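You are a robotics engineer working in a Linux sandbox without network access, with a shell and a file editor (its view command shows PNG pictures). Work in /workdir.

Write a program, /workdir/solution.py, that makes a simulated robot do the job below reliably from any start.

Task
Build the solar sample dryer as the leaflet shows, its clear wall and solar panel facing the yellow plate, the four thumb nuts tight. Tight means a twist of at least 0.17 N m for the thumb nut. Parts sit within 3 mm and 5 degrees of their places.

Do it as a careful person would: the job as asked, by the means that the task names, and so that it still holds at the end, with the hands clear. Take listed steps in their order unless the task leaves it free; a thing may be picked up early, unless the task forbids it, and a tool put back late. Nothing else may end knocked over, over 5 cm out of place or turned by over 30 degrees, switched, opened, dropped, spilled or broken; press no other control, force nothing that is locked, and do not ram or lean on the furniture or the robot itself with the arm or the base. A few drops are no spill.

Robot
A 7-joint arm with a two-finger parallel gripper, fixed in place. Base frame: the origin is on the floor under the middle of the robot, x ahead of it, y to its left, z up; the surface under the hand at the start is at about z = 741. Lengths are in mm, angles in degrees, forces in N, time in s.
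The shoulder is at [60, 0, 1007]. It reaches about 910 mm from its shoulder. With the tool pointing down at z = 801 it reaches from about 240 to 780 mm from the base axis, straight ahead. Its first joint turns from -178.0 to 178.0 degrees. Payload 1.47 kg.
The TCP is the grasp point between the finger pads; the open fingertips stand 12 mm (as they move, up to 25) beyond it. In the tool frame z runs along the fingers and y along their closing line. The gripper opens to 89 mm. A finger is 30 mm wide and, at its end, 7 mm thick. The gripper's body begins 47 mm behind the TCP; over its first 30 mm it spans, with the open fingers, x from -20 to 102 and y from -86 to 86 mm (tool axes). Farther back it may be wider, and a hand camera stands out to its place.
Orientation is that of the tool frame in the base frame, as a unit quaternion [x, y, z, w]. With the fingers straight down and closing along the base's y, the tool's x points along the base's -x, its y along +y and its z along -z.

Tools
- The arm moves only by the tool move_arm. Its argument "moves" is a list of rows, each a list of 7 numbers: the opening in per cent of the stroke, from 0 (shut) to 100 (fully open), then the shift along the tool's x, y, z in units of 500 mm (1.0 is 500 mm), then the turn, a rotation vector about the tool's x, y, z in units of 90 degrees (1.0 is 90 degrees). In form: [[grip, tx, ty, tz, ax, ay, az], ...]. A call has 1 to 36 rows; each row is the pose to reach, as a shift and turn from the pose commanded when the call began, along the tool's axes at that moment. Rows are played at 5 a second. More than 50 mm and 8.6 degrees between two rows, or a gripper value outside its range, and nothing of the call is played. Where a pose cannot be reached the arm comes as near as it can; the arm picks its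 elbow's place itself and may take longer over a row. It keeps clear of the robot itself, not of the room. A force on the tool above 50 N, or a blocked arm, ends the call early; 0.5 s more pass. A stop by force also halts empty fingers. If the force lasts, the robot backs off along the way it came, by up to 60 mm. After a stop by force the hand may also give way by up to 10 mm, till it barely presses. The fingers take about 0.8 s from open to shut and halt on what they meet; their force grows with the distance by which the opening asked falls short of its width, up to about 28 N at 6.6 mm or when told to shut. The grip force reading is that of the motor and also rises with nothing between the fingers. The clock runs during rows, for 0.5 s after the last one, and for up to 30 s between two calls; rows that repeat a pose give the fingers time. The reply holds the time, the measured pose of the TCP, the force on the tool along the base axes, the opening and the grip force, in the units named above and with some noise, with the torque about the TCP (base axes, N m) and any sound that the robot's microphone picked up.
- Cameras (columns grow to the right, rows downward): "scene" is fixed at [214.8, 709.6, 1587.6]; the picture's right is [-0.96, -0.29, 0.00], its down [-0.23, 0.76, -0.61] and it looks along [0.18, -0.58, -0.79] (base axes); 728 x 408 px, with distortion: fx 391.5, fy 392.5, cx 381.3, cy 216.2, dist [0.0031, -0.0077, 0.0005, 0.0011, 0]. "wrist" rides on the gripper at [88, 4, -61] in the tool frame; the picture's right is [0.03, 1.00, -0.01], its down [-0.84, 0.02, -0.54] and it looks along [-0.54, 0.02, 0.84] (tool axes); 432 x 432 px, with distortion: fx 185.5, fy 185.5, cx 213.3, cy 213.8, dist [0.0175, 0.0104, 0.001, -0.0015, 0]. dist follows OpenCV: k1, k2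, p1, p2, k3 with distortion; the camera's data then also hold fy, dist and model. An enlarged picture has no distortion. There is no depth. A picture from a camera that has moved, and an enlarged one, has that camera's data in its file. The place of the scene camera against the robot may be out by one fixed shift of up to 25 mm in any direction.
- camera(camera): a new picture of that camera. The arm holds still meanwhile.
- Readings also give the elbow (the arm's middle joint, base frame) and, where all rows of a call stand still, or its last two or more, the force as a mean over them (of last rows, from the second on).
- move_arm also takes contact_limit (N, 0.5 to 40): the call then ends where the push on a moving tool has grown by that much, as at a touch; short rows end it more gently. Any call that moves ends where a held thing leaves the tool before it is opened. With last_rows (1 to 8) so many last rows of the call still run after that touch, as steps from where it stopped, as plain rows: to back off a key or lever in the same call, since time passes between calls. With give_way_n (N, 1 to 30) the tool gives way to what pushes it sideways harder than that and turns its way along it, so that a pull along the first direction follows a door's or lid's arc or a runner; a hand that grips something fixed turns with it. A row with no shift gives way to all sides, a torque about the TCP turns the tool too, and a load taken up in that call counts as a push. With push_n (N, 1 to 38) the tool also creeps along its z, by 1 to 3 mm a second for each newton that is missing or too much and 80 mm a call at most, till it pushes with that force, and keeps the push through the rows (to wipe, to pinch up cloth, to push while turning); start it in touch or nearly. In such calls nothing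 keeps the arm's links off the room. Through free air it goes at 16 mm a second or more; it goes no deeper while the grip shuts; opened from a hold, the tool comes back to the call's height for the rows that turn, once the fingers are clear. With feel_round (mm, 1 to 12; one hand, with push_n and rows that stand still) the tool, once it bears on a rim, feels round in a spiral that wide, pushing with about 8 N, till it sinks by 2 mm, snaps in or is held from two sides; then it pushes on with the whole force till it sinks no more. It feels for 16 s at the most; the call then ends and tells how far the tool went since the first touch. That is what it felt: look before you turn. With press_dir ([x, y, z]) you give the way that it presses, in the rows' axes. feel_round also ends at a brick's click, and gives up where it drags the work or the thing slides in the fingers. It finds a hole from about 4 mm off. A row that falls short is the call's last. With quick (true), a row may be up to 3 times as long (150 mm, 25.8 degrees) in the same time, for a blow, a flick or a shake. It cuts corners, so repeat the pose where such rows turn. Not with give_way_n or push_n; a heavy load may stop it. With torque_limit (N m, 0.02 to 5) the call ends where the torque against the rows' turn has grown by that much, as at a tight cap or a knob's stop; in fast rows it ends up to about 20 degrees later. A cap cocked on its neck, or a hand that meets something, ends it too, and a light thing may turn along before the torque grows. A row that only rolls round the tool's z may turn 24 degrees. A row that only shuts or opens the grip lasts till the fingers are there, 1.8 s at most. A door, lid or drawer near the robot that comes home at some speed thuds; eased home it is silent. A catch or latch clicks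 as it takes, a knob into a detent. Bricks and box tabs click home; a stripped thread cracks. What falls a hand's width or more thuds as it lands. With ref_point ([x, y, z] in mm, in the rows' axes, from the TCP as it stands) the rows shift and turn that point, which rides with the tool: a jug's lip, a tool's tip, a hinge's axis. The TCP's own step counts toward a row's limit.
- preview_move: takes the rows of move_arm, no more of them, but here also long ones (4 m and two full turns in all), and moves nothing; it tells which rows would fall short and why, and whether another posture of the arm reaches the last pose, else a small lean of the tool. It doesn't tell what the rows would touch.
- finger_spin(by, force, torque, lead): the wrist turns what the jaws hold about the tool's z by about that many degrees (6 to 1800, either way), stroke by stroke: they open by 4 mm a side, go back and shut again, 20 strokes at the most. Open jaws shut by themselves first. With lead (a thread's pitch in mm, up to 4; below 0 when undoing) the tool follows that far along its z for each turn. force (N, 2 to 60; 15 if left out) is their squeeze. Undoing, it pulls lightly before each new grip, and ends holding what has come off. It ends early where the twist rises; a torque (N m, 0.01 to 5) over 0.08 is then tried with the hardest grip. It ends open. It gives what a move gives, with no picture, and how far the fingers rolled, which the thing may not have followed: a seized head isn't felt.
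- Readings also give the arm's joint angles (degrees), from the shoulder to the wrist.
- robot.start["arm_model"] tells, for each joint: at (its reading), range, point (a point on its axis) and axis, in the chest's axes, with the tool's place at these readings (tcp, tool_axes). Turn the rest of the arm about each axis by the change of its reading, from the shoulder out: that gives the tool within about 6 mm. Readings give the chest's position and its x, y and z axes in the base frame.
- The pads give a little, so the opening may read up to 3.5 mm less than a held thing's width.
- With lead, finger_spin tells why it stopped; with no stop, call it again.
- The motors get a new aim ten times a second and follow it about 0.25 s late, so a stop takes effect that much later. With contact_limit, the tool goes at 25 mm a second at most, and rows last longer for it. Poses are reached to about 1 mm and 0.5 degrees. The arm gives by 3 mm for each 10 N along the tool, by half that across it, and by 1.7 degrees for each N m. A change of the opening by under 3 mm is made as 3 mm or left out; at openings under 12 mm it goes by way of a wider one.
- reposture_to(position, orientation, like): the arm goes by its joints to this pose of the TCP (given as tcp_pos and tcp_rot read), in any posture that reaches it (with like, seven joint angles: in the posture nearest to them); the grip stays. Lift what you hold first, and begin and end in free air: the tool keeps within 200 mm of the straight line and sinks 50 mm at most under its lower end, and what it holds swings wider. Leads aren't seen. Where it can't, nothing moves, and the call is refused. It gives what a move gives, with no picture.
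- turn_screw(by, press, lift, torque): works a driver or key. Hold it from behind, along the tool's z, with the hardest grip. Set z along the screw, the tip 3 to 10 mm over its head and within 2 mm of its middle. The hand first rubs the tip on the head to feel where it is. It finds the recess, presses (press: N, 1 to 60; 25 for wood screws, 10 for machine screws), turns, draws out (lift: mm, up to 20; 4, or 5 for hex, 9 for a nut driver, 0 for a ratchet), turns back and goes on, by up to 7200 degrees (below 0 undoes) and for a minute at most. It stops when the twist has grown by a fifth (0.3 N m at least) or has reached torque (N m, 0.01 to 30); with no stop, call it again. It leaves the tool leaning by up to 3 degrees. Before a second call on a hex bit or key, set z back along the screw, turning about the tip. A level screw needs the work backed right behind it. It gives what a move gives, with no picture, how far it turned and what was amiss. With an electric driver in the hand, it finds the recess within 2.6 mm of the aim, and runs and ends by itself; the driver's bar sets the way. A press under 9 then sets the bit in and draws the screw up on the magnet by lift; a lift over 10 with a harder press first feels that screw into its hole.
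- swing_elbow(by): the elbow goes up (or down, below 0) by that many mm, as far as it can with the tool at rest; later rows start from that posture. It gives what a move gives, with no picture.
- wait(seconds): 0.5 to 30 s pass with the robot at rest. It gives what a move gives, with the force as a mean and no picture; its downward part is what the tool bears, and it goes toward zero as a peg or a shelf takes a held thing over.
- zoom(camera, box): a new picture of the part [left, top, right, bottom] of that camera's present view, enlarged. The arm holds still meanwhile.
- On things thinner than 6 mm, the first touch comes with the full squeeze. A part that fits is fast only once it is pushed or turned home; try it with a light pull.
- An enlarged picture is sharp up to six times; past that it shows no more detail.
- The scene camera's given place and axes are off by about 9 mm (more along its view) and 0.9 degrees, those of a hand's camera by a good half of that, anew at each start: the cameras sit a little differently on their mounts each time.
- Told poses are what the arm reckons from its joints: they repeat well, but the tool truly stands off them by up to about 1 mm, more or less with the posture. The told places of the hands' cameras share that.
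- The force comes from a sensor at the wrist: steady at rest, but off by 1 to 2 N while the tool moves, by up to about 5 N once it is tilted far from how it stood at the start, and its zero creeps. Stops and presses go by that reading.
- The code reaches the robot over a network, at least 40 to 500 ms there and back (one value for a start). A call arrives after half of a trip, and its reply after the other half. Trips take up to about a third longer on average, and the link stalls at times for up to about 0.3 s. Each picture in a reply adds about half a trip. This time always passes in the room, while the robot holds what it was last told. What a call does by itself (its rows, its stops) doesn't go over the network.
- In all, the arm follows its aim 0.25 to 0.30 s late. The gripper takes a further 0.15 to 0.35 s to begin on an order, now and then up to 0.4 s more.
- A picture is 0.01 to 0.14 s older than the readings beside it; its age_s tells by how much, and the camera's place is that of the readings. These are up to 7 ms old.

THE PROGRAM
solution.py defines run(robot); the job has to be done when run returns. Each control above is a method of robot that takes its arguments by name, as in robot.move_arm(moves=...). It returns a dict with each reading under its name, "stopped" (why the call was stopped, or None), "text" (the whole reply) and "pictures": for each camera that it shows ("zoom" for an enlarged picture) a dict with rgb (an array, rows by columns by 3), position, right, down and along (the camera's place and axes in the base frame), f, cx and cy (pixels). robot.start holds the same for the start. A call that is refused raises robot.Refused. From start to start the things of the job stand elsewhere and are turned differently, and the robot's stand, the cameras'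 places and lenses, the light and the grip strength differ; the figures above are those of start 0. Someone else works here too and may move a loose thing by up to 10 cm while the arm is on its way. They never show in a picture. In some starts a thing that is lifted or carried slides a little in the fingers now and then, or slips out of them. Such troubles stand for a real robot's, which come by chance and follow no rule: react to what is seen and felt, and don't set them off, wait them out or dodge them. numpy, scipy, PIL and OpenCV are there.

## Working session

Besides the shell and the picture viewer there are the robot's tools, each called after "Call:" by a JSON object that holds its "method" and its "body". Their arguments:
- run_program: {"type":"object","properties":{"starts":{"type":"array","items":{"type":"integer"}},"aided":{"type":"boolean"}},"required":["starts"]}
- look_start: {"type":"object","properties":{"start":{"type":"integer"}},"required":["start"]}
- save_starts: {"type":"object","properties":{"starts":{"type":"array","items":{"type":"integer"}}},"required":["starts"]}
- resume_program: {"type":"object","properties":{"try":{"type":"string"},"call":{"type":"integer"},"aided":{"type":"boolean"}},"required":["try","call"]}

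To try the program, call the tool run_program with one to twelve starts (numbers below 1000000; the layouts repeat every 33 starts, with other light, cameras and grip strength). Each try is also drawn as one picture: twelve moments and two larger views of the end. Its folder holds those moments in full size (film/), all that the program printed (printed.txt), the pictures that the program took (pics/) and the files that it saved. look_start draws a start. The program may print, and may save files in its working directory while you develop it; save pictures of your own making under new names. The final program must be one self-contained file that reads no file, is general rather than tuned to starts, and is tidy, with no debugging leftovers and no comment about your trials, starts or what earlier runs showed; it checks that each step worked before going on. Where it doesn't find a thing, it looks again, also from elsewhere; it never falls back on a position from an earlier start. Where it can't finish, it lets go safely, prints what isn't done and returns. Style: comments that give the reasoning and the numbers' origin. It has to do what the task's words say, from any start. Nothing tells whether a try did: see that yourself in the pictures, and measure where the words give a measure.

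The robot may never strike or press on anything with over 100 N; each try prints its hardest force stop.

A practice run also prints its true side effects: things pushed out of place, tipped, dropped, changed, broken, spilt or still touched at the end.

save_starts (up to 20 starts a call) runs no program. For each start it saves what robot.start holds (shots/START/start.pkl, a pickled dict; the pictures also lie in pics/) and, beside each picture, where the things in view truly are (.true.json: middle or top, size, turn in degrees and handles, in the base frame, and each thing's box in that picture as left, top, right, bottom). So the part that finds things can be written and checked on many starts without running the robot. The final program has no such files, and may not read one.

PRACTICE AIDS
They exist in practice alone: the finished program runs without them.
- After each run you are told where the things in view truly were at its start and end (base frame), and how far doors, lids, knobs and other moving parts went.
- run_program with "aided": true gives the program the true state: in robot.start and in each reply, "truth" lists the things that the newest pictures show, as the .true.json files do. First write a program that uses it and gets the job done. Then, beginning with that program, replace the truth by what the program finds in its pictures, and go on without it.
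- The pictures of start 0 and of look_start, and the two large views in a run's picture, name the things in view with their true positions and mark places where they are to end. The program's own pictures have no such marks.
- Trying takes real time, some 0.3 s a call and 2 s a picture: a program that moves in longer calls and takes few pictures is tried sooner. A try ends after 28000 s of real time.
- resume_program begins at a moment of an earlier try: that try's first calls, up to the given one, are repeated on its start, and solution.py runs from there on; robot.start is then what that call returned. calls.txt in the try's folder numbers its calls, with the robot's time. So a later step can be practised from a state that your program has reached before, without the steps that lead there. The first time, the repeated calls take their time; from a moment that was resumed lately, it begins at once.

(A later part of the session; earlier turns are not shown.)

```bash
cd /workdir && cat src/a_base.py src/b_shape.py src/c_models.py
```

```text
"""Builds the solar sample dryer."""
import copy
import itertools
from collections import namedtuple
from contextlib import suppress
from functools import cached_property

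import cv2
import numpy as np
from numpy.linalg import inv
from scipy.optimize import least_squares
from scipy.spatial.transform import Rotation

UP = np.array([0.0, 0.0, 1.0])


# ---------------------------------------------------------------------------------------------
# Poses: 4 x 4 matrices, lengths in mm, angles in degrees
# ---------------------------------------------------------------------------------------------

def shift(x=0.0, y=0.0, z=0.0):
    pose = np.eye(4)
    pose[:3, 3] = x, y, z
    return pose


def turn(x=0.0, y=0.0, z=0.0):
    """The pose that turns by this rotation vector."""
    pose = np.eye(4)
    pose[:3, :3] = cv2.Rodrigues(np.radians([float(x), float(y), float(z)]))[0]
    return pose


def apply(pose, points):
    return np.asarray(points, float) @ pose[:3, :3].T + pose[:3, 3]


def to_twist(pose):
    """Shift and rotation vector of a pose, as six numbers."""
    return np.r_[pose[:3, 3], Rotation.from_matrix(pose[:3, :3]).as_rotvec(degrees=True)]


def from_twist(six):
    return shift(*six[:3]) @ turn(*six[3:6])


def from_twists(shifts, turns):
    """Many poses at once."""
    poses = np.tile(np.eye(4), (len(turns), 1, 1))
    poses[:, :3, 3] = shifts
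    if len(turns):
        poses[:, :3, :3] = Rotation.from_rotvec(turns, degrees=True).as_matrix()
    return poses


def gap(a, b):
    """Distance and angle between two poses."""
    six = to_twist(inv(a) @ b)
    return np.linalg.norm(six[:3]), np.linalg.norm(six[3:])


def raised(pose, height):
    return shift(z=height) @ pose


def scaled(pose, scale):
    return shift(*pose[:3, 3] * (scale - 1)) @ pose


def unit(v):
    v = np.asarray(v, float)
    return v / (np.linalg.norm(v, axis=-1, keepdims=True) + 1e-12)


def heading(v):
    return np.degrees(np.arctan2(v[1], v[0]))


def dot(a, b):
    return (a * b).sum(-1)


def angle_between(a, b):
    return np.degrees(np.arccos(np.clip(dot(unit(a), unit(b)), -1, 1)))


def turn_onto(a, b):
    """The least turn that takes direction a to direction b."""
    axis = np.cross(a, b)
    if np.linalg.norm(axis) < 1e-9:
        axis = np.cross(a, np.eye(3)[np.abs(a).argmin()])
    return turn(*unit(axis) * angle_between(a, b))


def about(point, motion):
    """The motion, with that point as its pivot."""
    return shift(*point) @ motion @ shift(*-np.asarray(point, float))


def wrap(angle, period=360.0):
    return (angle + period / 2) % period - period / 2


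def pointing_down(point, yaw, lean=0.0):
    """A tool pose with the camera on the side `yaw`; `lean` swings the fingers to that side."""
    return shift(*point) @ turn(z=yaw) @ turn(x=180) @ turn(y=lean)


class Trouble(Exception):
    """A step did not work out. `where` is a place that is worth a fresh look."""

    def __init__(self, what, where=None):
        super().__init__(what)
        self.where = where


class Hopeless(Exception):
    """The job can't be finished."""


# ---------------------------------------------------------------------------------------------
# Solids made of boxes and upright cylinders
# ---------------------------------------------------------------------------------------------

CORNERS = np.array(list(itertools.product((-1.0, 1.0), repeat=3)))
QUARTERS = [(1, 1), (-1, 1), (-1, -1), (1, -1)]


def box(x, y, z, frame=np.eye(4)):
    """A box as (pose, half sizes). A side is a (from, to) pair, or a length about the origin."""
    ends = np.array([sorted(s) if np.ndim(s) else (-s / 2, s / 2) for s in (x, y, z)], float)
    return frame @ shift(*ends.mean(1)), (ends[:, 1] - ends[:, 0]) / 2


def square_tube(outer, inner, z, frame=np.eye(4)):
    rims = [(s * inner / 2, s * outer / 2) for s in (-1, 1)]
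    return [box(r, outer, z, frame) for r in rims] + [box(inner, r, z, frame) for r in rims]


def outline(width, depth, frame):
    """The four sides of a rectangle, each as a pair of points."""
    corners = apply(frame, [(a * width / 2, b * depth / 2, 0) for a, b in QUARTERS])
    return list(zip(corners, np.roll(corners, 1, 0)))


def placed(pose, boxes):
    return [(pose @ frame, half) for frame, half in boxes]


def in_boxes(points, boxes):
    """The points in the axes of each box (box, point, axis), and the boxes' half sizes."""
    frames = np.array([frame for frame, _ in boxes])
    local = (np.atleast_2d(points)[None] - frames[:, None, :3, 3]) @ frames[:, :3, :3]
    return local, np.array([half for _, half in boxes])[:, None]


def box_distances(points, boxes):
    """The distance (box, point) of each point from each box; below zero inside."""
    local, half = in_boxes(points, boxes)
    beyond = np.abs(local) - half
    return np.linalg.norm(np.maximum(beyond, 0), axis=2) + np.minimum(beyond.max(2), 0)


def distances(points, boxes):
    return box_distances(points, boxes).min(0) if boxes else np.full(len(points), np.inf)


def boxes_near(point, radius, boxes):
    if not boxes:
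        return []
    return [b for b, d in zip(boxes, box_distances(point, boxes)[:, 0]) if d < radius]


def hidden(points, eye, boxes):
    """Which points have a box between them and the eye."""
    if not boxes or not len(points):
        return np.zeros(len(points), bool)
    start, half = in_boxes(points, boxes)
    way = in_boxes(eye, boxes)[0] - start + 1e-9
    # Boxes are shrunk a hair so that they don't hide their own edges.
    a, b = (0.03 - half - start) / way, (half - 0.03 - start) / way
    enter, leave = np.minimum(a, b).max(2), np.maximum(a, b).min(2)
    return ((enter < leave) & (leave > 0) & (enter < 1)).any(0)


def skin(boxes, spacing):
    """Points that cover the faces of the boxes, and their middles."""
    points = [[frame[:3, 3] for frame, _ in boxes]]
    for frame, half in boxes:
        ticks = [np.linspace(-1, 1, int(np.ceil(2 * h / spacing)) + 1) for h in half]
        grid = np.stack(np.meshgrid(*ticks), -1).reshape(-1, 3)
        points.append(apply(frame, grid[np.abs(grid).max(1) == 1] * half))
    return np.concatenate(points)


def line_samples(a, b, spacing):
    """Rows of point and direction along a line, keeping off its ends."""
    a, b = np.asarray(a, float), np.asarray(b, float)
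    count = max(6, int(np.linalg.norm(b - a) / spacing + 1.37))  # short edges tell where a part ends
    along = (np.arange(count)[:, None] + 0.5) / count
    return np.c_[a + along * (b - a), np.tile(unit(b - a), (count, 1))]


def circle_samples(x, y, z, radius, spacing):
    count = 4 * max(3, int(1.6 * radius / spacing + 0.37))
    a = (np.arange(count) + 0.5) * 2 * np.pi / count
    c, s = np.cos(a), np.sin(a)
    return np.c_[x + radius * c, y + radius * s, z + 0 * a, -s, c, 0 * a]


class Shape:
    """A solid and the edges that it shows.

    cylinders: (x, y, radius, bottom, top). circles (x, y, z, radius) and lines (pairs of points)
    are the rims of holes and printed marks. filling: boxes that are solid but show no edges.
    """

    def __init__(self, scale, spacing, boxes=(), cylinders=(), circles=(), lines=(), filling=()):
        circles = [*circles, *[(x, y, z, r) for x, y, r, *ends in cylinders for z in ends]]
        runs = [line_samples(a, b, spacing) for a, b in lines] + self.box_edges(list(boxes), spacing)
        self.edges = np.concatenate(runs + [circle_samples(*c, spacing) for c in circles])
        self.edges[:, :3] *= scale
        self.spacing = spacing
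        self.cylinders = np.reshape(cylinders, (-1, 5)) * scale
        # The stretches that a line finder may pick up; it sees a round rim as short chords.
        sides = [(1.5 * run[0, :3] - 0.5 * run[1, :3], 1.5 * run[-1, :3] - 0.5 * run[-2, :3])
                 for run in runs[len(lines):] if len(run) > 2]
        sides += [[(x + 0.97 * r, y + 0.45 * r * s, z) for s in (-1, 1)] for x, y, z, r in circles if r > 10]
        self.sides = np.array(sides) * scale
        # A fan of inscribed boxes stands in for a cylinder as an obstacle.
        cores = [box(1.84 * r, 0.76 * r, ends, shift(x, y) @ turn(z=a))
                 for x, y, r, *ends in cylinders for a in (0, 45, 90, 135)]
        self.boxes = [(scaled(frame, scale), half * scale) for frame, half in [*boxes, *cores, *filling]]
        self.skin = skin(self.boxes, 14)
        # The way that each printed mark faces; zero for the other edges.
        marks = self.edges[:sum(map(len, runs[:len(lines)])), :3]
        self.facing = np.zeros((len(self.edges), 3))
        self.facing[:len(marks)] = unit(np.transpose(
            [distances(marks + d, self.boxes) - distances(marks - d, self.boxes) for d in 0.1 * np.eye(3)]))
        self.measure()

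    def measure(self):
        self.middle, self.size = (self.skin.min(0) + self.skin.max(0)) / 2, np.ptp(self.skin, axis=0)
        self.radius = np.linalg.norm(self.skin - self.middle, axis=1).max()

    def joined(self, other, pose):
        """This shape with another one standing upright on it at that pose."""
        both = copy.copy(self)
        edges = np.c_[apply(pose, other.edges[:, :3]), other.edges[:, 3:] @ pose[:3, :3].T]
        x, y, z = pose[:3, 3]
        both.edges = np.r_[self.edges, edges]
        both.facing = np.r_[self.facing, other.facing @ pose[:3, :3].T]
        both.sides = np.r_[self.sides, apply(pose, other.sides)]
        both.cylinders = np.r_[self.cylinders, other.cylinders + [x, y, 0, z, z]]
        both.boxes = self.boxes + placed(pose, other.boxes)
        both.skin = np.r_[self.skin, apply(pose, other.skin)]
        both.measure()
        return both

    @staticmethod
    def box_edges(boxes, spacing):
        """Edges of the union: round a true edge, one or three of the four quarters are solid."""
        edges = []
        for (frame, half), axis, (a, b) in itertools.product(boxes, range(3), QUARTERS):
            along, u, v = np.roll(np.eye(3), -axis, 0)
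            ends = apply(frame, [(a * u + b * v + s * along) * half for s in (-1, 1)])
            rows = line_samples(*ends, spacing)
            solid = sum(distances(rows[:, :3] + frame[:3, :3] @ (c * u + d * v) * 0.1, boxes) < 0
                        for c, d in QUARTERS)
            edges.append(rows[solid % 2 == 1])
        return edges

    def edges_from(self, eye):
        """The edges that show from a point in the shape's own axes."""
        # Seen from under 8 degrees, the marks on a face would all crowd onto its outline.
        slants = dot(unit(eye - self.edges[:, :3]), self.facing)
        edges = [self.edges[(slants > np.sin(np.radians(8))) | ~self.facing.any(1)]]
        for x, y, radius, bottom, top in self.cylinders:
            way = eye[:2] - (x, y)
            if np.hypot(*way) > 2 * radius:
                spread = np.arccos(radius / np.hypot(*way))
                for a in np.radians(heading(way)) + np.array([-spread, spread]):
                    side = x + radius * np.cos(a), y + radius * np.sin(a)
                    edges.append(line_samples((*side, bottom), (*side, top), 2 * self.spacing))
        edges = np.concatenate(edges)
        return edges[~hidden(edges[:, :3], eye, self.boxes)]


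# ---------------------------------------------------------------------------------------------
# The kit. Sizes are measured from enlarged pictures, for a base 210 mm long; all parts share one
# scale, which is measured on the base. A part's origin is the middle of its foot. The base's
# yellow plate, and the low edge of the solar panel, are on the side of -y.
# ---------------------------------------------------------------------------------------------

RODS = [(85 * a, 65 * b) for a, b in QUARTERS]
POCKET_FLOOR, DECK, EAVES, ROOF_TOP, ROD_TOP = 17, 22, 112, 118, 129  # heights over the bench
WALL_HEIGHT, LONG_WALL, SHORT_WALL = 88, 153.6, 113.6
SCREEN_HEIGHT, HANDLE_TOP = 38, 34
MAST_Y, MAST_LENGTH = 60, 75  # the mast's socket lies behind the roof's middle
PANEL_BORE = 18  # depth of the socket under the panel
PANEL_FACE = shift(z=30) @ turn(x=20) @ shift(z=6)
RACK_SLOTS = [(-54, 120), (-18, 120), (18, 160), (54, 160)]  # place and length
RACK_FLOOR, RACK_TOP = 4, 20
HOLDER_FLOOR, PEG_TOP, PEG_Y = 6, 32, 90  # the holder's origin lies under the mast's place

# Large things come first: once they are known, their edges can't be taken for small ones.
KIT = {"base": 1, "leaflet": 1, "rack": 1, "roof": 1, "screen": 2, "black wall": 1, "clear wall": 1,
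       "louvred wall": 2, "holder": 1, "panel": 1, "post": 4, "fan": 1, "nut": 4, "mast": 1}


def make_shapes(scale):
    sides = (-1, 1)
    cell_x, cell_y = 102.4 / 6, 49.0 / 2
    cells = [PANEL_FACE @ shift((i - 2.5) * cell_x, j * cell_y / 2) for i in range(6) for j in sides]
    return {
        "base": Shape(
            scale, 3, [box(209.6, 169.6, (0, DECK)), box(100.3, (-85.4, -79.7), (2, DECK + 0.4))],
            cylinders=[(x, y, 3, DECK, 119) for x, y in RODS],
            circles=[(x, y, ROD_TOP, 2.1) for x, y in RODS],
            filling=[box(3, 3, (119, ROD_TOP), shift(x, y)) for x, y in RODS],
            lines=[line for x, y in RODS for line in outline(25.4, 25.4, shift(x, y, DECK))]),
        "post": Shape(
            scale, 2, [box((2.45 * a, 11.93 * a), (2.45 * b, 11.93 * b), (0, 95)) for a, b in QUARTERS],
            circles=[(0, 0, z, 4.6) for z in (0, 95)], filling=[box(13, 13, (0, 95))]),
        "black wall": Shape(scale, 2, [box(LONG_WALL, 3.9, (0, WALL_HEIGHT))]),
        "clear wall": Shape(scale, 2, [box(LONG_WALL, 3.9, (0, WALL_HEIGHT))]),
        "louvred wall": Shape(scale, 2, [box(SHORT_WALL, 3.9, (0, WALL_HEIGHT))]),
        "screen": Shape(
            scale, 3, [box((73 * s, 80.9 * s), 101.8, (0, SCREEN_HEIGHT)) for s in sides]
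            + [box(146, (45.1 * s, 50.9 * s), (0, 15.5)) for s in sides]
            + [box(39.6, 11.8, (3, HANDLE_TOP)), box(146, 90.2, (0, 3))]),
        "roof": Shape(
            scale, 3, [box(203.8, 163.8, (0, 6))] + square_tube(52.2, 46, (6, 20))
            + square_tube(20.9, 13, (6, 26), shift(y=MAST_Y)),
            circles=[(x, y, 6, 3.6) for x, y in RODS], lines=outline(36, 36, shift(z=6))),
        "nut": Shape(scale, 1.5, cylinders=[(0, 0, 12.23, 4, 14), (0, 0, 7, 0, 4)],
                     circles=[(0, 0, z, 3.9) for z in (0, 14)]),
        "fan": Shape(scale, 2, [box(43.8, 43.8, (0, 28))], circles=[(0, 0, z, 19) for z in (0, 28)],
                     lines=[line for a in (0, 90) for line in outline(38, 3.5, turn(z=a))[1::2]]),
        "mast": Shape(
            scale, 2, [box(12, 12, (1.3, MAST_LENGTH - 1.3))], filling=[box(9.8, 9.8, (0, MAST_LENGTH))],
            lines=[line for z in (0, MAST_LENGTH) for line in outline(9.9, 9.9, shift(z=z))]),
        "panel": Shape(
            scale, 3, [box(109.9, 55.9, (-6, 0), PANEL_FACE), box(19, 19, (0, 30))],
            lines=[line for cell in cells for line in outline(cell_x - 0.6, cell_y - 0.6, cell)]),
        "rod": Shape(scale, 0.6, cylinders=[(0, 0, 2.7, -9, -1.5)], circles=[(0, 0, 0, 2.1)]),  # its tip
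        "rack": Shape(scale, 4, [box(180, 140, (0, RACK_TOP))],
                      lines=[line for y, length in RACK_SLOTS
                             for line in outline(length, 6, shift(0, y, RACK_TOP))]),
        "leaflet": Shape(scale, 8, [box(420, (6, 306), (-0.5, 0), turn(x=60))],
                         filling=[box(416, (40, 304), (-60, -1), turn(x=60)), box(200, (10, 160), (0, 2))]),
        "holder": Shape(scale, 3, [box(49.6, (-20, 129), (0, HOLDER_FLOOR)),
                                   *square_tube(28, 13.5, (HOLDER_FLOOR, 23)),
                                   box(11.7, 11.7, (HOLDER_FLOOR, PEG_TOP), shift(y=PEG_Y))]),
    }


def symmetries(name, shape):
    """The turns that leave a thing looking the same."""
    ways = {"post": 4, "fan": 4, "mast": 4, "nut": 12, "screen": 2, "wall": 2}
    kind = name.split()[-1]
    flips = (0, 180) if kind in ("post", "mast", "wall") else (0,)
    return [about(shape.middle, turn(x=flip)) @ turn(z=yaw)
            for flip in flips for yaw in np.arange(0, 360, 360 / ways.get(kind, 1))]


# Turned like this, a part keeps its outline and differs only by its socket, collar or struts.
TWINS = {"panel": PANEL_FACE @ turn(z=180) @ inv(PANEL_FACE), "nut": about(9 * UP, turn(y=180)),
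         "fan": about(14 * UP, turn(y=180))}


def lying(shape, up):
    """The pose in which a shape touches a level floor with that direction of its own upward."""
    pose = turn_onto(up, UP)
    return raised(pose, -apply(pose, shape.skin)[:, 2].min())


def rests(name, shape):
    """The poses in which a thing lies still on a level floor, the usual one first."""
    kind, side = name.split()[-1], (0, 1, 0)
    ups = {"wall": [side], "post": [side], "mast": [side],
           "screen": [side, -UP], "fan": [side, -UP],
           "nut": [side, -UP, (0, 0.64, 0.77)],  # the last on the edges of its collar and its wheel
           "panel": [(0, -0.92, 0.39), (0, 0.77, 0.63), -PANEL_FACE[:3, 2],  # the faces of its convex hull
                     (0.41, 0, 0.91), (-0.41, 0, 0.91), (0.57, -0.28, 0.77), (-0.57, -0.28, 0.77)]}
    return [shift()] * (kind != "wall") + [lying(shape, up) for up in ups.get(kind, [])]


# ---------------------------------------------------------------------------------------------
# The robot's own geometry, from its data sheet and its arm model
# ---------------------------------------------------------------------------------------------

SHOULDER = np.array([60.0, 0.0, 1007.0])
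UPPER_ARM, UPPER_CRANK = 297.7, 10.16  # length, and angle to the axis of joint 3
FOREARM, FORE_CRANK = 351.2, 12.75  # length, and angle to the axis of joint 5
WRIST_ASIDE, WRIST_BEHIND = 76.0, 247.0  # from the TCP to where joints 5 and 6 cross
STROKE = 89.0
ROUGH_BENCH = 741.0  # good to about 10 mm; only aims the first pictures


def fingertip(opening):
    """How far the tips stand beyond the TCP (measured by touch): the fingers swing on arcs."""
    return np.interp(opening, [0, 27, 40, 54, 72, 89], [25.4, 25.4, 24.5, 22.7, 18.8, 12.9])


def hand_boxes(opening, camera):
    """The hand in the tool's axes, the pads' four boxes first. camera: its pose on the tool."""
    tip, inner = fingertip(opening), opening / 2
    fingers = [(30, (inner, inner + 7), (tip - 38, tip - 2.5)),
               (25, (inner, inner + 7), (tip - 5, tip)),  # the corners are rounded
               (20, (inner + 2, inner + 13.5), (tip - 45, tip - 6.5)),  # a rib, measured by touch
               (24, (inner, inner + 22), (tip - 66, tip - 42)),
               (20, (10, inner + 43), (-92, tip - 62))]
    boxes = [box(x, (s * y[0], s * y[1]), z) for x, y, z in fingers for s in (-1, 1)]
    return boxes + [box(42, 104, (-80, -47)), box(76, 108, (-150, -80)), box(84, 84, (-250, -150)),
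                    box((-66, -30), 50, (-140, -80)),  # the cable box on the back of the hand
                    box(30, 30, (-32, -1), camera), box((30, 95), 16, (-140, -85))]


def posture(poses):
    """Joint angles that reach a pose, or many, with the elbow straight up; and the wrist's place."""
    x, y, z, tcp = np.moveaxis(poses[..., :3, :], -1, 0)
    fore = unit((tcp - SHOULDER) * [1, 1, 0])
    for _ in range(7):  # the wrist's place and the forearm's direction depend on each other
        aside = unit(fore - z * dot(fore, z)[..., None])
        wrist = tcp - SHOULDER - WRIST_BEHIND * z - WRIST_ASIDE * aside
        d = np.clip(np.linalg.norm(wrist, axis=-1), 100, UPPER_ARM + FOREARM - 0.01)
        bend = np.degrees(np.arccos((d * d - UPPER_ARM**2 - FOREARM**2) / (2 * UPPER_ARM * FOREARM)))
        lift = np.degrees(np.arccos((UPPER_ARM**2 + d * d - FOREARM**2) / (2 * UPPER_ARM * d)))
        j2, j4 = angle_between(wrist, UP) - lift - UPPER_CRANK, bend + UPPER_CRANK + FORE_CRANK
        out, slope = unit(wrist * [1, 1, 0]), np.radians(j2 + j4)[..., None]
        fore = unit(0.5 * fore + out * np.sin(slope) + UP * np.cos(slope))
    hinge, side = unit(np.cross(fore, z)), np.cross(UP, out)
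    j5 = heading([dot(side, hinge), dot(np.cross(side, hinge), fore)])
    j7 = heading([dot(aside, x), -dot(aside, y)])
    return np.array([heading(wrist.T).T, j2, 0 * j2, j4, j5, angle_between(fore, z), j7]), SHOULDER + wrist


def strain(poses):
    """Zero for a comfortable pose, one at the edge of what the arm can do, more beyond it."""
    (_, j2, _, j4, j5, j6, j7), wrist = posture(poses)
    span = np.linalg.norm(wrist - SHOULDER, axis=-1)
    return np.max([0 * span, (span - 590) / 55, (j4 - 160) / 17, (abs(j7) - 125) / 45,
                   (abs(j5) - 70) / 50, (22 - j6) / 14,
                   (-45 - j2) / 25], 0)  # leaning far back, the elbow nears the camera's pole


def to_polar(pose):
    """Bearing and distance from joint 1, height, the tool's tilt (two numbers) and its roll.

    A straight line in these numbers goes round the robot and never through the roll's end stop.
    """
    offset = pose[:3, 3] - SHOULDER
    local = turn(x=180) @ turn(z=-heading(offset)) @ pose
    tilt = unit(np.cross(UP, local[:3, 2])) * angle_between(UP, local[:3, 2])
    roll = heading((turn(*-tilt) @ local)[:3, 0])
    return np.array([heading(offset), np.hypot(*offset[:2]), pose[2, 3], *tilt[:2], roll])


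def from_polar(six):
    bearing, distance, height, tilt_x, tilt_y, roll = six
    return pointing_down(at_bearing(bearing, distance, height), bearing) @ turn(tilt_x, tilt_y) @ turn(z=roll)


def at_bearing(bearing, distance, height):
    return apply(shift(*SHOULDER[:2]) @ turn(z=bearing), [distance, 0, height])


def bearing_of(point):
    return heading(point - SHOULDER), np.hypot(*(point - SHOULDER)[:2])
```

```bash
cd /workdir && cat src/d_view.py src/e_arm.py
```

```text
# ---------------------------------------------------------------------------------------------
# Pictures, and fitting a shape's edges to them
# ---------------------------------------------------------------------------------------------

def camera_pose(picture):
    pose = shift(*picture["position"])
    axes = np.column_stack([picture["right"], picture["down"], picture["along"]])
    pose[:3, :3] = Rotation.from_matrix(axes).as_matrix()
    return pose


def packed(image):
    """Values between -4 and 4 in 16 bits, as a survey holds many pictures at once."""
    return np.rint(image * 2**13).astype(np.int16)


def sample(image, pixels, method=cv2.INTER_LINEAR):
    """A packed image's values at an (n, m, 2) array of pixels; zero outside the picture."""
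    return cv2.remap(image, pixels.astype(np.float32), None, method) * np.float32(2**-13)


def slopes(tones, blur):
    smooth = cv2.GaussianBlur(tones, (0, 0), blur)
    return cv2.Scharr(smooth, -1, 1, 0, scale=1 / 32), cv2.Scharr(smooth, -1, 0, 1, scale=1 / 32)


def edge_code(tones, blur, floor):
    """Per pixel, cosine and sine of twice the slope's direction, fading out on weak slopes.

    Doubling the angle drops the sign of the contrast, which the light decides. Dividing by the
    neighbourhood's energy thins strong edges and quietens wood grain.
    """
    gx, gy = slopes(tones, blur)
    xx, yy, xy = (gx * gx).sum(2), (gy * gy).sum(2), (gx * gy).sum(2)
    energy = 0.7 * (xx + yy) + 0.6 * cv2.GaussianBlur(xx + yy, (0, 0), 2.5 * blur) + floor**2
    return packed(np.dstack([(xx - yy) / energy, 2 * xy / energy]))


def doubled(normals):
    c, s = normals[..., 0], normals[..., 1]
    return np.stack([c * c - s * s, 2 * c * s], -1)


class View:
    """An enlarged, so undistorted, picture. `robot` are the robot's boxes when it was taken."""

    def __init__(self, picture, correction, robot, doubt):
        self.rgb = picture["rgb"]
        self.pose = camera_pose(picture) @ correction
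        self.f, self.centre = picture["f"], np.array([picture["cx"], picture["cy"]]) - 0.5
        self.size = np.array(self.rgb.shape[1::-1])
        self.robot = robot
        self.doubt = doubt  # how far off the camera's place may be, mm
        gx, gy = slopes(self.tones, 0.9)
        self.gx, self.gy = packed(gx), packed(gy)
        self.grain = max(float(np.percentile(np.sqrt((gx**2 + gy**2).sum(2)), 35)), 1e-3)
        self.free = packed(np.pad(np.ones(self.size[::-1] - 8), 4))  # where edges count

    @property
    def tones(self):
        """On a log scale an edge is as strong in the shade as in the sun."""
        return np.log(self.rgb.astype(np.float32) + 40)

    @property
    def eye(self):
        return self.pose[:3, 3]

    @cached_property
    def fine_code(self):
        return edge_code(self.tones, 1.0, 2.2 * self.grain)

    @cached_property
    def coarse_code(self):
        return edge_code(self.tones, 1.6, 1.5 * self.grain)

    @cached_property
    def strokes(self):
        """The picture's straight edges, each as the two rays through its ends."""
        red, green, _ = cv2.split(self.tones)
        layers = (125 * (self.tones.mean(2) - np.log(40)),
                  cv2.GaussianBlur(128 + 400 * (red - green - np.median(red - green)), (0, 0), 1))
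        finder = cv2.createLineSegmentDetector(quant=1.2)
        found = [finder.detect(np.clip(layer, 0, 255).astype(np.uint8))[0] for layer in layers]
        ends = np.concatenate([np.zeros((0, 2, 2))] + [f.reshape(-1, 2, 2) for f in found if f is not None])
        return self.rays(ends[np.linalg.norm(ends[:, 0] - ends[:, 1], axis=1) > 5])

    @cached_property
    def yellow(self):
        """Per pixel, how much yellower a nut-sized patch is than its surroundings."""
        red, _, blue = cv2.split(self.tones)
        blur = 5 * self.f / (self.eye[2] - ROUGH_BENCH)
        return packed(cv2.GaussianBlur(red - blue, (0, 0), blur) - cv2.GaussianBlur(red - blue, (0, 0), 3 * blur))

    def rays(self, pixels):
        return unit(np.insert((pixels - self.centre) / self.f, 2, 1, axis=-1)) @ self.pose[:3, :3].T

    def match(self, points, directions, code):
        """How well edges (sets of points and directions in the camera's axes) lie on those of the
        picture, and the weight of each: its length as seen, or nothing where edges don't count."""
        pixels = self.pixels(points)
        seen = directions[..., :2] - points[..., :2] * (directions[..., 2:] / np.maximum(points[..., 2:], 1))
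        length = np.hypot(seen[..., 0], seen[..., 1]) + 1e-6
        match = -sample(code, pixels) * doubled(seen / length[..., None])
        return match[..., 0] + match[..., 1], length * sample(self.free, pixels)

    def without(self, shape, pose, others):
        """This view, with the edges of that shape no longer counting."""
        _, pixels, normals = self.edges(shape, pose, others)
        view = copy.copy(self)
        view.free = self.free.copy()
        runs = normals[:, ::-1] * [0.5, -0.5] * shape.spacing * self.pixels_per_mm(apply(pose, shape.middle))
        cv2.polylines(view.free, np.rint(np.stack([pixels - runs, pixels + runs], 1)).astype(np.int32), False, 0, 2)
        return view

    def shifted(self, offset):
        view = copy.copy(self)
        view.pose = shift(*offset) @ self.pose
        return view

    def pixels(self, local):
        return self.centre + self.f * local[..., :2] / np.maximum(local[..., 2:], 1)

    def project(self, points):
        return self.pixels(apply(inv(self.pose), points))

    def shows(self, points, boxes=()):
        pixels = self.project(points)
        inside = np.all((pixels > 3) & (pixels < self.size - 4), axis=1)
        inside[inside] = ~hidden(points[inside], self.eye, self.robot)
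        # An edge that rests on one of the boxes still shows, though a fit may sink it a little.
        inside[inside] = ~hidden(points[inside] + 2 * unit(self.eye - points[inside]), self.eye, boxes)
        return inside

    def colours(self, points, boxes=()):
        """The colours of those of the points that show."""
        columns, rows = np.rint(self.project(points[self.shows(points, boxes)])).astype(int).T
        return self.rgb[rows, columns].astype(float)

    def edges(self, shape, pose, others):
        """The shape's edge points that show (in its own axes), their pixels and pixel normals."""
        edges = shape.edges_from(apply(inv(pose), self.eye))
        edges = edges[self.shows(apply(pose, edges[:, :3]), others)]
        pixels = self.project(apply(pose, edges[:, :3]))
        ahead = self.project(apply(pose, edges[:, :3] + 0.1 * edges[:, 3:]))
        return edges[:, :3], pixels, unit(ahead - pixels)[:, ::-1] * [1, -1]

    def nearest_edges(self, pixels, normals, reach):
        """For each pixel, how far along its normal the likeliest edge lies, and how clear it is."""
        steps = np.arange(-np.ceil(reach) - 0.5, np.ceil(reach) + 1, 0.5)
        track = pixels[:, None] + steps[:, None] * normals[:, None]
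        gx, gy = (sample(g, track, cv2.INTER_CUBIC) for g in (self.gx, self.gy))
        nx, ny = normals[:, None, :1], normals[:, None, 1:]
        across, along = ((gx * nx + gy * ny)**2).sum(2), ((gx * ny - gy * nx)**2).sum(2)
        # A faint ripple beside a strong edge is the camera's sharpening.
        rival = cv2.dilate(across, np.ones((1, 13)))
        clear = (across / (across + 6 * along + 0.03 * rival + (2.5 * self.grain)**2))[:, 1:-1]
        before, here, after = across[:, :-2], across[:, 1:-1], across[:, 2:]
        clear = clear * ((here > before) & (here >= after) & (clear > 0.3))
        best = (clear * np.exp(-1.5 * (steps[1:-1] / reach)**2)).argmax(1)
        rows = np.arange(len(pixels))
        a, b, c = (np.sqrt(v[rows, best]) for v in (before, here, after))
        between = np.clip((a - c) / (2 * (a - 2 * b + c) - 1e-12), -1, 1)
        return steps[1:-1][best] + 0.5 * between, clear[rows, best]

    def pixels_per_mm(self, point):
        return self.f / max(apply(inv(self.pose), point)[2], 20)


def fit_edges(shape, views, place, spread, others, reaches=(1.5, 1.0, 0.6, 0.4)):
    """Finds the numbers x for which the shape at place(x, view) lies on the pictures' edges.

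    spread: how far each number is expected to be from zero. reaches: how far (mm) each round
    looks for edges. Each camera may also shift by its doubt. Returns x, the share of the
    expected edges that were found, and the views with their cameras shifted.
    """
    count = len(spread)
    spread = np.r_[spread, np.repeat([view.doubt for view in views], 3)]
    x, share = np.zeros(len(spread)), 0.0  # in units of the spread

    def pose_in(x, k):
        x = x * spread
        return shift(*x[count + 3 * k:count + 3 * k + 3]) @ place(x[:count], views[k])

    for reach in reaches:
        found = []
        for k, view in enumerate(views):
            pose = pose_in(x, k)
            points, pixels, normals = view.edges(shape, pose, others)
            if len(points) < 8:
                continue
            scale = view.pixels_per_mm(apply(pose, points.mean(0)))
            window = max(1.5, reach * scale)
            offset, clear = view.nearest_edges(pixels, normals, window)
            slope = np.zeros((len(points), len(x)))
            for i in [*range(count), *range(count + 3 * k, count + 3 * k + 3)]:
                nudged = view.project(apply(pose_in(x + 0.01 * np.eye(len(x))[i], k), points))
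                slope[:, i] = ((nudged - pixels) * normals).sum(1) / 0.01
            # Errors of neighbouring points go together, so each counts as a rather rough reading.
            noise = np.hypot(0.8, 0.3 * scale)
            found.append(np.c_[offset, clear, np.tile([window, noise], (len(points), 1)), slope])
        if not found:
            break
        found = np.concatenate(found)
        (offset, clear, window, noise), slope = found[:, :4].T, found[:, 4:]
        step = np.zeros(len(x))
        for tolerance in (2.0, 1.0, 0.5, 0.35):
            miss = (offset - slope @ step) / window
            weight = clear / (1 + (miss / tolerance)**2)**2 / noise**2
            step = np.linalg.solve(slope.T * weight @ slope + np.eye(len(x)),
                                   slope.T @ (weight * offset) - x)
        x += step
        share = float(np.mean(clear * (np.abs(offset - slope @ step) < 0.8 * window)))
    x, offsets = np.split(x * spread, [count])
    return x, share, [view.shifted(-offset) for view, offset in zip(views, offsets.reshape(-1, 3))]


Agreement = namedtuple("Agreement", "match sights sureness evidence")


def agreement(shape, pose, views, others):
    """How well the shape's edges lie on those of the pictures (0 is chance, about 0.7 a clear
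    sight), how much of the shape shows, counted in whole sights, the two in one number, and how
    much edge the shape explains."""
    total, weight, sights = np.zeros(3), np.full(3, 1e-6), 0.0
    for view in views:
        edges = shape.edges_from(apply(inv(pose), view.eye))
        shown = view.shows(apply(pose, edges[:, :3]), others)
        if shown.any():
            seen, edges = inv(view.pose) @ pose, edges[None, shown]
            match, length = view.match(apply(seen, edges[..., :3]), edges[..., 3:] @ seen[:3, :3].T, view.fine_code)
            axis = np.abs(edges[0, :, 3:]).argmax(1)
            total += np.bincount(axis, (match * length)[0], 3)
            weight += np.bincount(axis, length[0], 3)
            sights += np.count_nonzero(length) / len(shown)
    # The three axes count nearly alike; else any long line would pass for a long part.
    match = np.average(total / weight, weights=weight / (weight + 20 * sights + 1))
    return Agreement(match, sights, match * sights / (sights + 0.3), total.sum() - 0.25 * weight.sum())


def likelier(shape, views, expected, other, frame, spread, others):
    """Fits a shape from two poses, moving it in that frame, and returns a match and a pose.

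    Where two cameras look the same way, an offset between them mimics a shift along their line
    of sight. So the other pose has to match clearly better than the expected one.
    """
    fits = []
    for start in (expected, other):
        def place(x, _):
            return frame @ from_twist(x) @ inv(frame) @ start

        x, _, shifted = fit_edges(shape, views, place, spread, others)
        fits.append((agreement(shape, place(x, None), shifted, others).match, place(x, None)))
    _S["fits"] = fits  #DBG
    return fits[int(fits[1][0] > fits[0][0] + 0.05)]


def best_of(shape, views, poses, nominal, others, coarseness):
    """The pose, of many near the nominal one, whose edges best match the pictures."""
    poses, total = np.asarray(poses, np.float32), np.zeros(len(poses))
    for view in views:
        points, _, normals = view.edges(shape, nominal, others)
        if len(points) < 8:
            continue
        every = len(points) // 160 + 1
        blur = max(0.9, 0.4 * coarseness * view.pixels_per_mm(apply(nominal, points.mean(0))))
        code = edge_code(view.tones, blur, 2.2 * view.grain / blur)
        seen = inv(view.pose).astype(np.float32) @ poses
        local = points[::every].astype(np.float32) @ seen[:, :3, :3].transpose(0, 2, 1)
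        match = sample(code, view.pixels(local + seen[:, None, :3, 3])) * doubled(normals[::every])
        total += every * match.sum((1, 2))
    return poses[total.argmax()].astype(float) if total.max() > 0 else nominal


def variations(pose, frame, *ticks):
    """The pose moved by every combination of six lists of shifts and turns in that frame."""
    twists = np.array(list(itertools.product(*ticks)), float)
    return frame @ from_twists(twists[:, :3], twists[:, 3:]) @ (inv(frame) @ pose)


def ticks(limit, step):
    count = int(round(limit / step))
    return np.arange(-count, count + 1) * step


# ---------------------------------------------------------------------------------------------
# Moving the arm and taking pictures
# ---------------------------------------------------------------------------------------------

ROW_UNITS = np.array([500, 500, 500, 90, 90, 90])


def straight(start, goal, step=40.0):
    """Poses along a straight line, a row apart, without the start."""
    six = to_twist(inv(start) @ goal)
    count = int(max(np.linalg.norm(six[:3]) / step, np.linalg.norm(six[3:]) / 7.5)) + 1
    return [start @ from_twist(six * k / count) for k in range(1, count + 1)]


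def round_robot(start, goal):
    """Poses along a way that sweeps round the robot, a row apart, without the start."""
    a, b = to_polar(start), to_polar(goal)
    probes = [from_polar(a + (b - a) * k / 8) for k in range(9)]
    count = int(8 * np.max(np.array([gap(p, q) for p, q in zip(probes, probes[1:])]) / [42, 7])) + 1
    return [from_polar(a + (b - a) * k / count) for k in range(1, count + 1)]


def eased(pose, height):
    """The pose lifted to that height, and drawn in or out as far as the arm's reach demands."""
    if height <= pose[2, 3]:
        return pose
    outward = unit((pose[:3, 3] - SHOULDER) * [1, 1, 0])
    shifts = np.outer(sorted(ticks(240, 3), key=abs), outward) + (height - pose[2, 3]) * UP
    poses = from_twists(shifts, 0 * shifts) @ pose
    return poses[(strain(poses) < max(1.0, strain(pose) + 0.02)).argmax()]


def withdrawn(pose, distance):
    """A tool pose moved upward in the plane of its pads, so that they slide along a part."""
    closing = pose[:3, 1]
    return shift(*distance * unit(UP - closing * closing[2])) @ pose


def sidestep(pose, distance):
    """A tool pose moved along its closing line, to the side where the arm reaches more easily."""
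    easy = at_bearing(bearing_of(pose[:3, 3])[0], 520, pose[2, 3])
    return shift(*distance * np.sign(dot(pose[:3, 1], easy - pose[:3, 3])) * unit(pose[:3, 1] * [1, 1, 0])) @ pose


def circling(radius):
    """Points once round a circle, and its middle."""
    return [(radius * np.cos(a), radius * np.sin(a)) for a in np.radians(range(0, 361, 45))] + [(0, 0)]


class Arm:
    """Rows count from the commanded pose, which no reading gives, so it is tracked as `aim`."""

    def __init__(self, robot):
        self.robot = robot
        self.note(robot.start)
        self.aim, self.opening = self.pose, STROKE

    def note(self, reply):
        self.reply = reply
        self.pose = shift(*reply["tcp_pos"])
        self.pose[:3, :3] = Rotation.from_quat(reply["tcp_rot"]).as_matrix()
        self.joints, self.elbow = np.array(reply["joint angles"]), np.array(reply["elbow"])
        self.force = np.array(reply.get("mean force") or reply["contact_force"])
        self.torque, self.width = np.array(reply["ft_torque"]), reply["gripper_width"]
        return reply

    def short_of(self, goal, limits=(8, 3)):
        return np.greater(gap(goal, self.pose), limits).any()

    def play(self, poses, **options):
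        """Plays poses as rows, and tells whether the hand got to the last one."""
        if "quick" not in options:
            poses = [p for a, b in zip([self.aim] + poses, poses) for p in straight(a, b, 48)]
        for first in range(0, len(poses), 20):  # keeps a call's turn well under half a turn
            part = poses[first:first + 20]
            rows = [[100 * self.opening / STROKE, *to_twist(inv(self.aim) @ p) / ROW_UNITS] for p in part]
            reply = self.note(self.robot.move_arm(moves=np.array(rows).tolist(), **options))
            if not reply["stopped"] and self.short_of(part[-1]):  # the arm may still be catching up
                self.note(self.robot.wait(seconds=1))
            if reply["stopped"] or self.short_of(part[-1]):
                if "as much as was asked" not in (reply["stopped"] or ""): log("stopped", reply["stopped"], np.round(gap(part[-1], self.pose), 1), self.force, "" if reply["stopped"] else reply["text"])  #DBG
                # The command is left as far along the rows as the hand got.
                way = [p for a, b in zip([self.aim] + part, part) if gap(a, self.pose)[0] < 60
                       for p in [a] + straight(a, b, 0.3)]
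                self.aim = min(way, key=lambda p: sum(gap(p, self.pose)), default=self.pose)
                if sum(gap(self.aim, self.pose)) > 3:
                    self.aim = self.pose
                return False
            self.aim = part[-1]
        return True

    def line(self, goal, step=40.0, **options):
        return self.play(straight(self.aim, goal, step), **options)

    def rest(self, rows=2):
        self.play([self.aim] * rows)

    def true_up(self):
        """A stop by force can leave `aim` a little out. In free air that shows, as poses are
        otherwise reached to 1 mm and half a degree."""
        goal, limits = self.aim, (1.6, 0.8)
        if self.short_of(goal, limits):
            self.rest()
        if self.short_of(goal, limits):
            log("true up", np.array(gap(goal, self.pose)))  #DBG
            self.aim = self.pose
            self.line(goal)
            log("trued", np.array(gap(goal, self.pose)))  #DBG

    def set_opening(self, opening):
        self.opening = float(np.clip(opening, 0, STROKE))
        self.rest(3)

    def reposture(self, goal):
        """Goes to the pose with the elbow up, the posture that posture() reckons with."""
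        self.note(self.robot.reposture_to(
            position=goal[:3, 3].tolist(), like=posture(goal)[0].tolist(),
            orientation=Rotation.from_matrix(goal[:3, :3]).as_quat().tolist()))
        self.aim = goal if gap(goal, self.pose)[0] < 2 else self.pose

    def link_boxes(self):
        """Generous boxes round the links, to tell what they hide from the scene camera."""
        flange = apply(self.pose, [0, 0, -WRIST_BEHIND])
        boxes = []
        for a, b in ((SHOULDER - 300 * UP, SHOULDER), (SHOULDER, self.elbow), (self.elbow, flange)):
            frame = shift(*a) @ turn(*unit(np.cross(UP, b - a)) * angle_between(UP, b - a))
            boxes.append(box(130, 130, (-60, np.linalg.norm(b - a) + 50), frame))
        return boxes


class Cameras:
    def __init__(self, robot, arm):
        self.robot, self.arm = robot, arm
        self.lenses = robot.start["pictures"]
        self.mounts = [inv(arm.pose) @ camera_pose(self.lenses["wrist"])]
        self.mount = self.mounts[0]
        self.correction = {"wrist": np.eye(4), "scene": np.eye(4)}

    def hand(self, opening):
        return hand_boxes(opening, self.mount @ self.correction["wrist"])

    def view(self, camera, points, margin=0.0):
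        """An enlarged picture that holds the points, and `margin` mm round them, as far as it can."""
        lens, arm = self.lenses[camera], self.arm
        pose = arm.pose @ self.mount if camera == "wrist" else camera_pose(lens)
        local = apply(inv(pose @ self.correction[camera]), np.atleast_2d(points))
        depth, size = np.maximum(local[:, 2:], 20), np.array(lens["rgb"].shape[1::-1])
        low = np.clip([lens["cx"], lens["cy"]] + lens["f"] * ((local[:, :2] - margin) / depth).min(0), 0, size)
        high = np.clip([lens["cx"], lens["cy"]] + lens["f"] * ((local[:, :2] + margin) / depth).max(0), 0, size)
        half = size / 2 * np.clip(((high - low) / size).max(), 1 / 6, 0.99)  # sharp up to six times
        middle = np.clip((low + high) / 2, half + 0.1, size - half - 0.1)
        reply = self.robot.zoom(camera=camera, box=np.r_[middle - half, middle + half].tolist())
        note_truth(reply)  #DBG
        picture, tool = reply["pictures"]["zoom"], arm.pose
        if camera == "wrist":
            # The camera's pose is told with more digits than the tool's; rounding averages out.
            self.mounts.append(inv(arm.pose) @ camera_pose(picture))
            first = self.mounts[0]
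            self.mount = first @ from_twist(np.mean([to_twist(inv(first) @ m) for m in self.mounts[:40]], 0))
            tool = arm.pose = camera_pose(picture) @ inv(self.mount)
        robot = placed(tool, self.hand(arm.width)) + (arm.link_boxes() if camera == "scene" else [])
        # The scene camera sees the hand's true place, which is up to a millimetre off the told one.
        return View(picture, self.correction[camera], robot, 0.15 if camera == "wrist" else 1.0)
```

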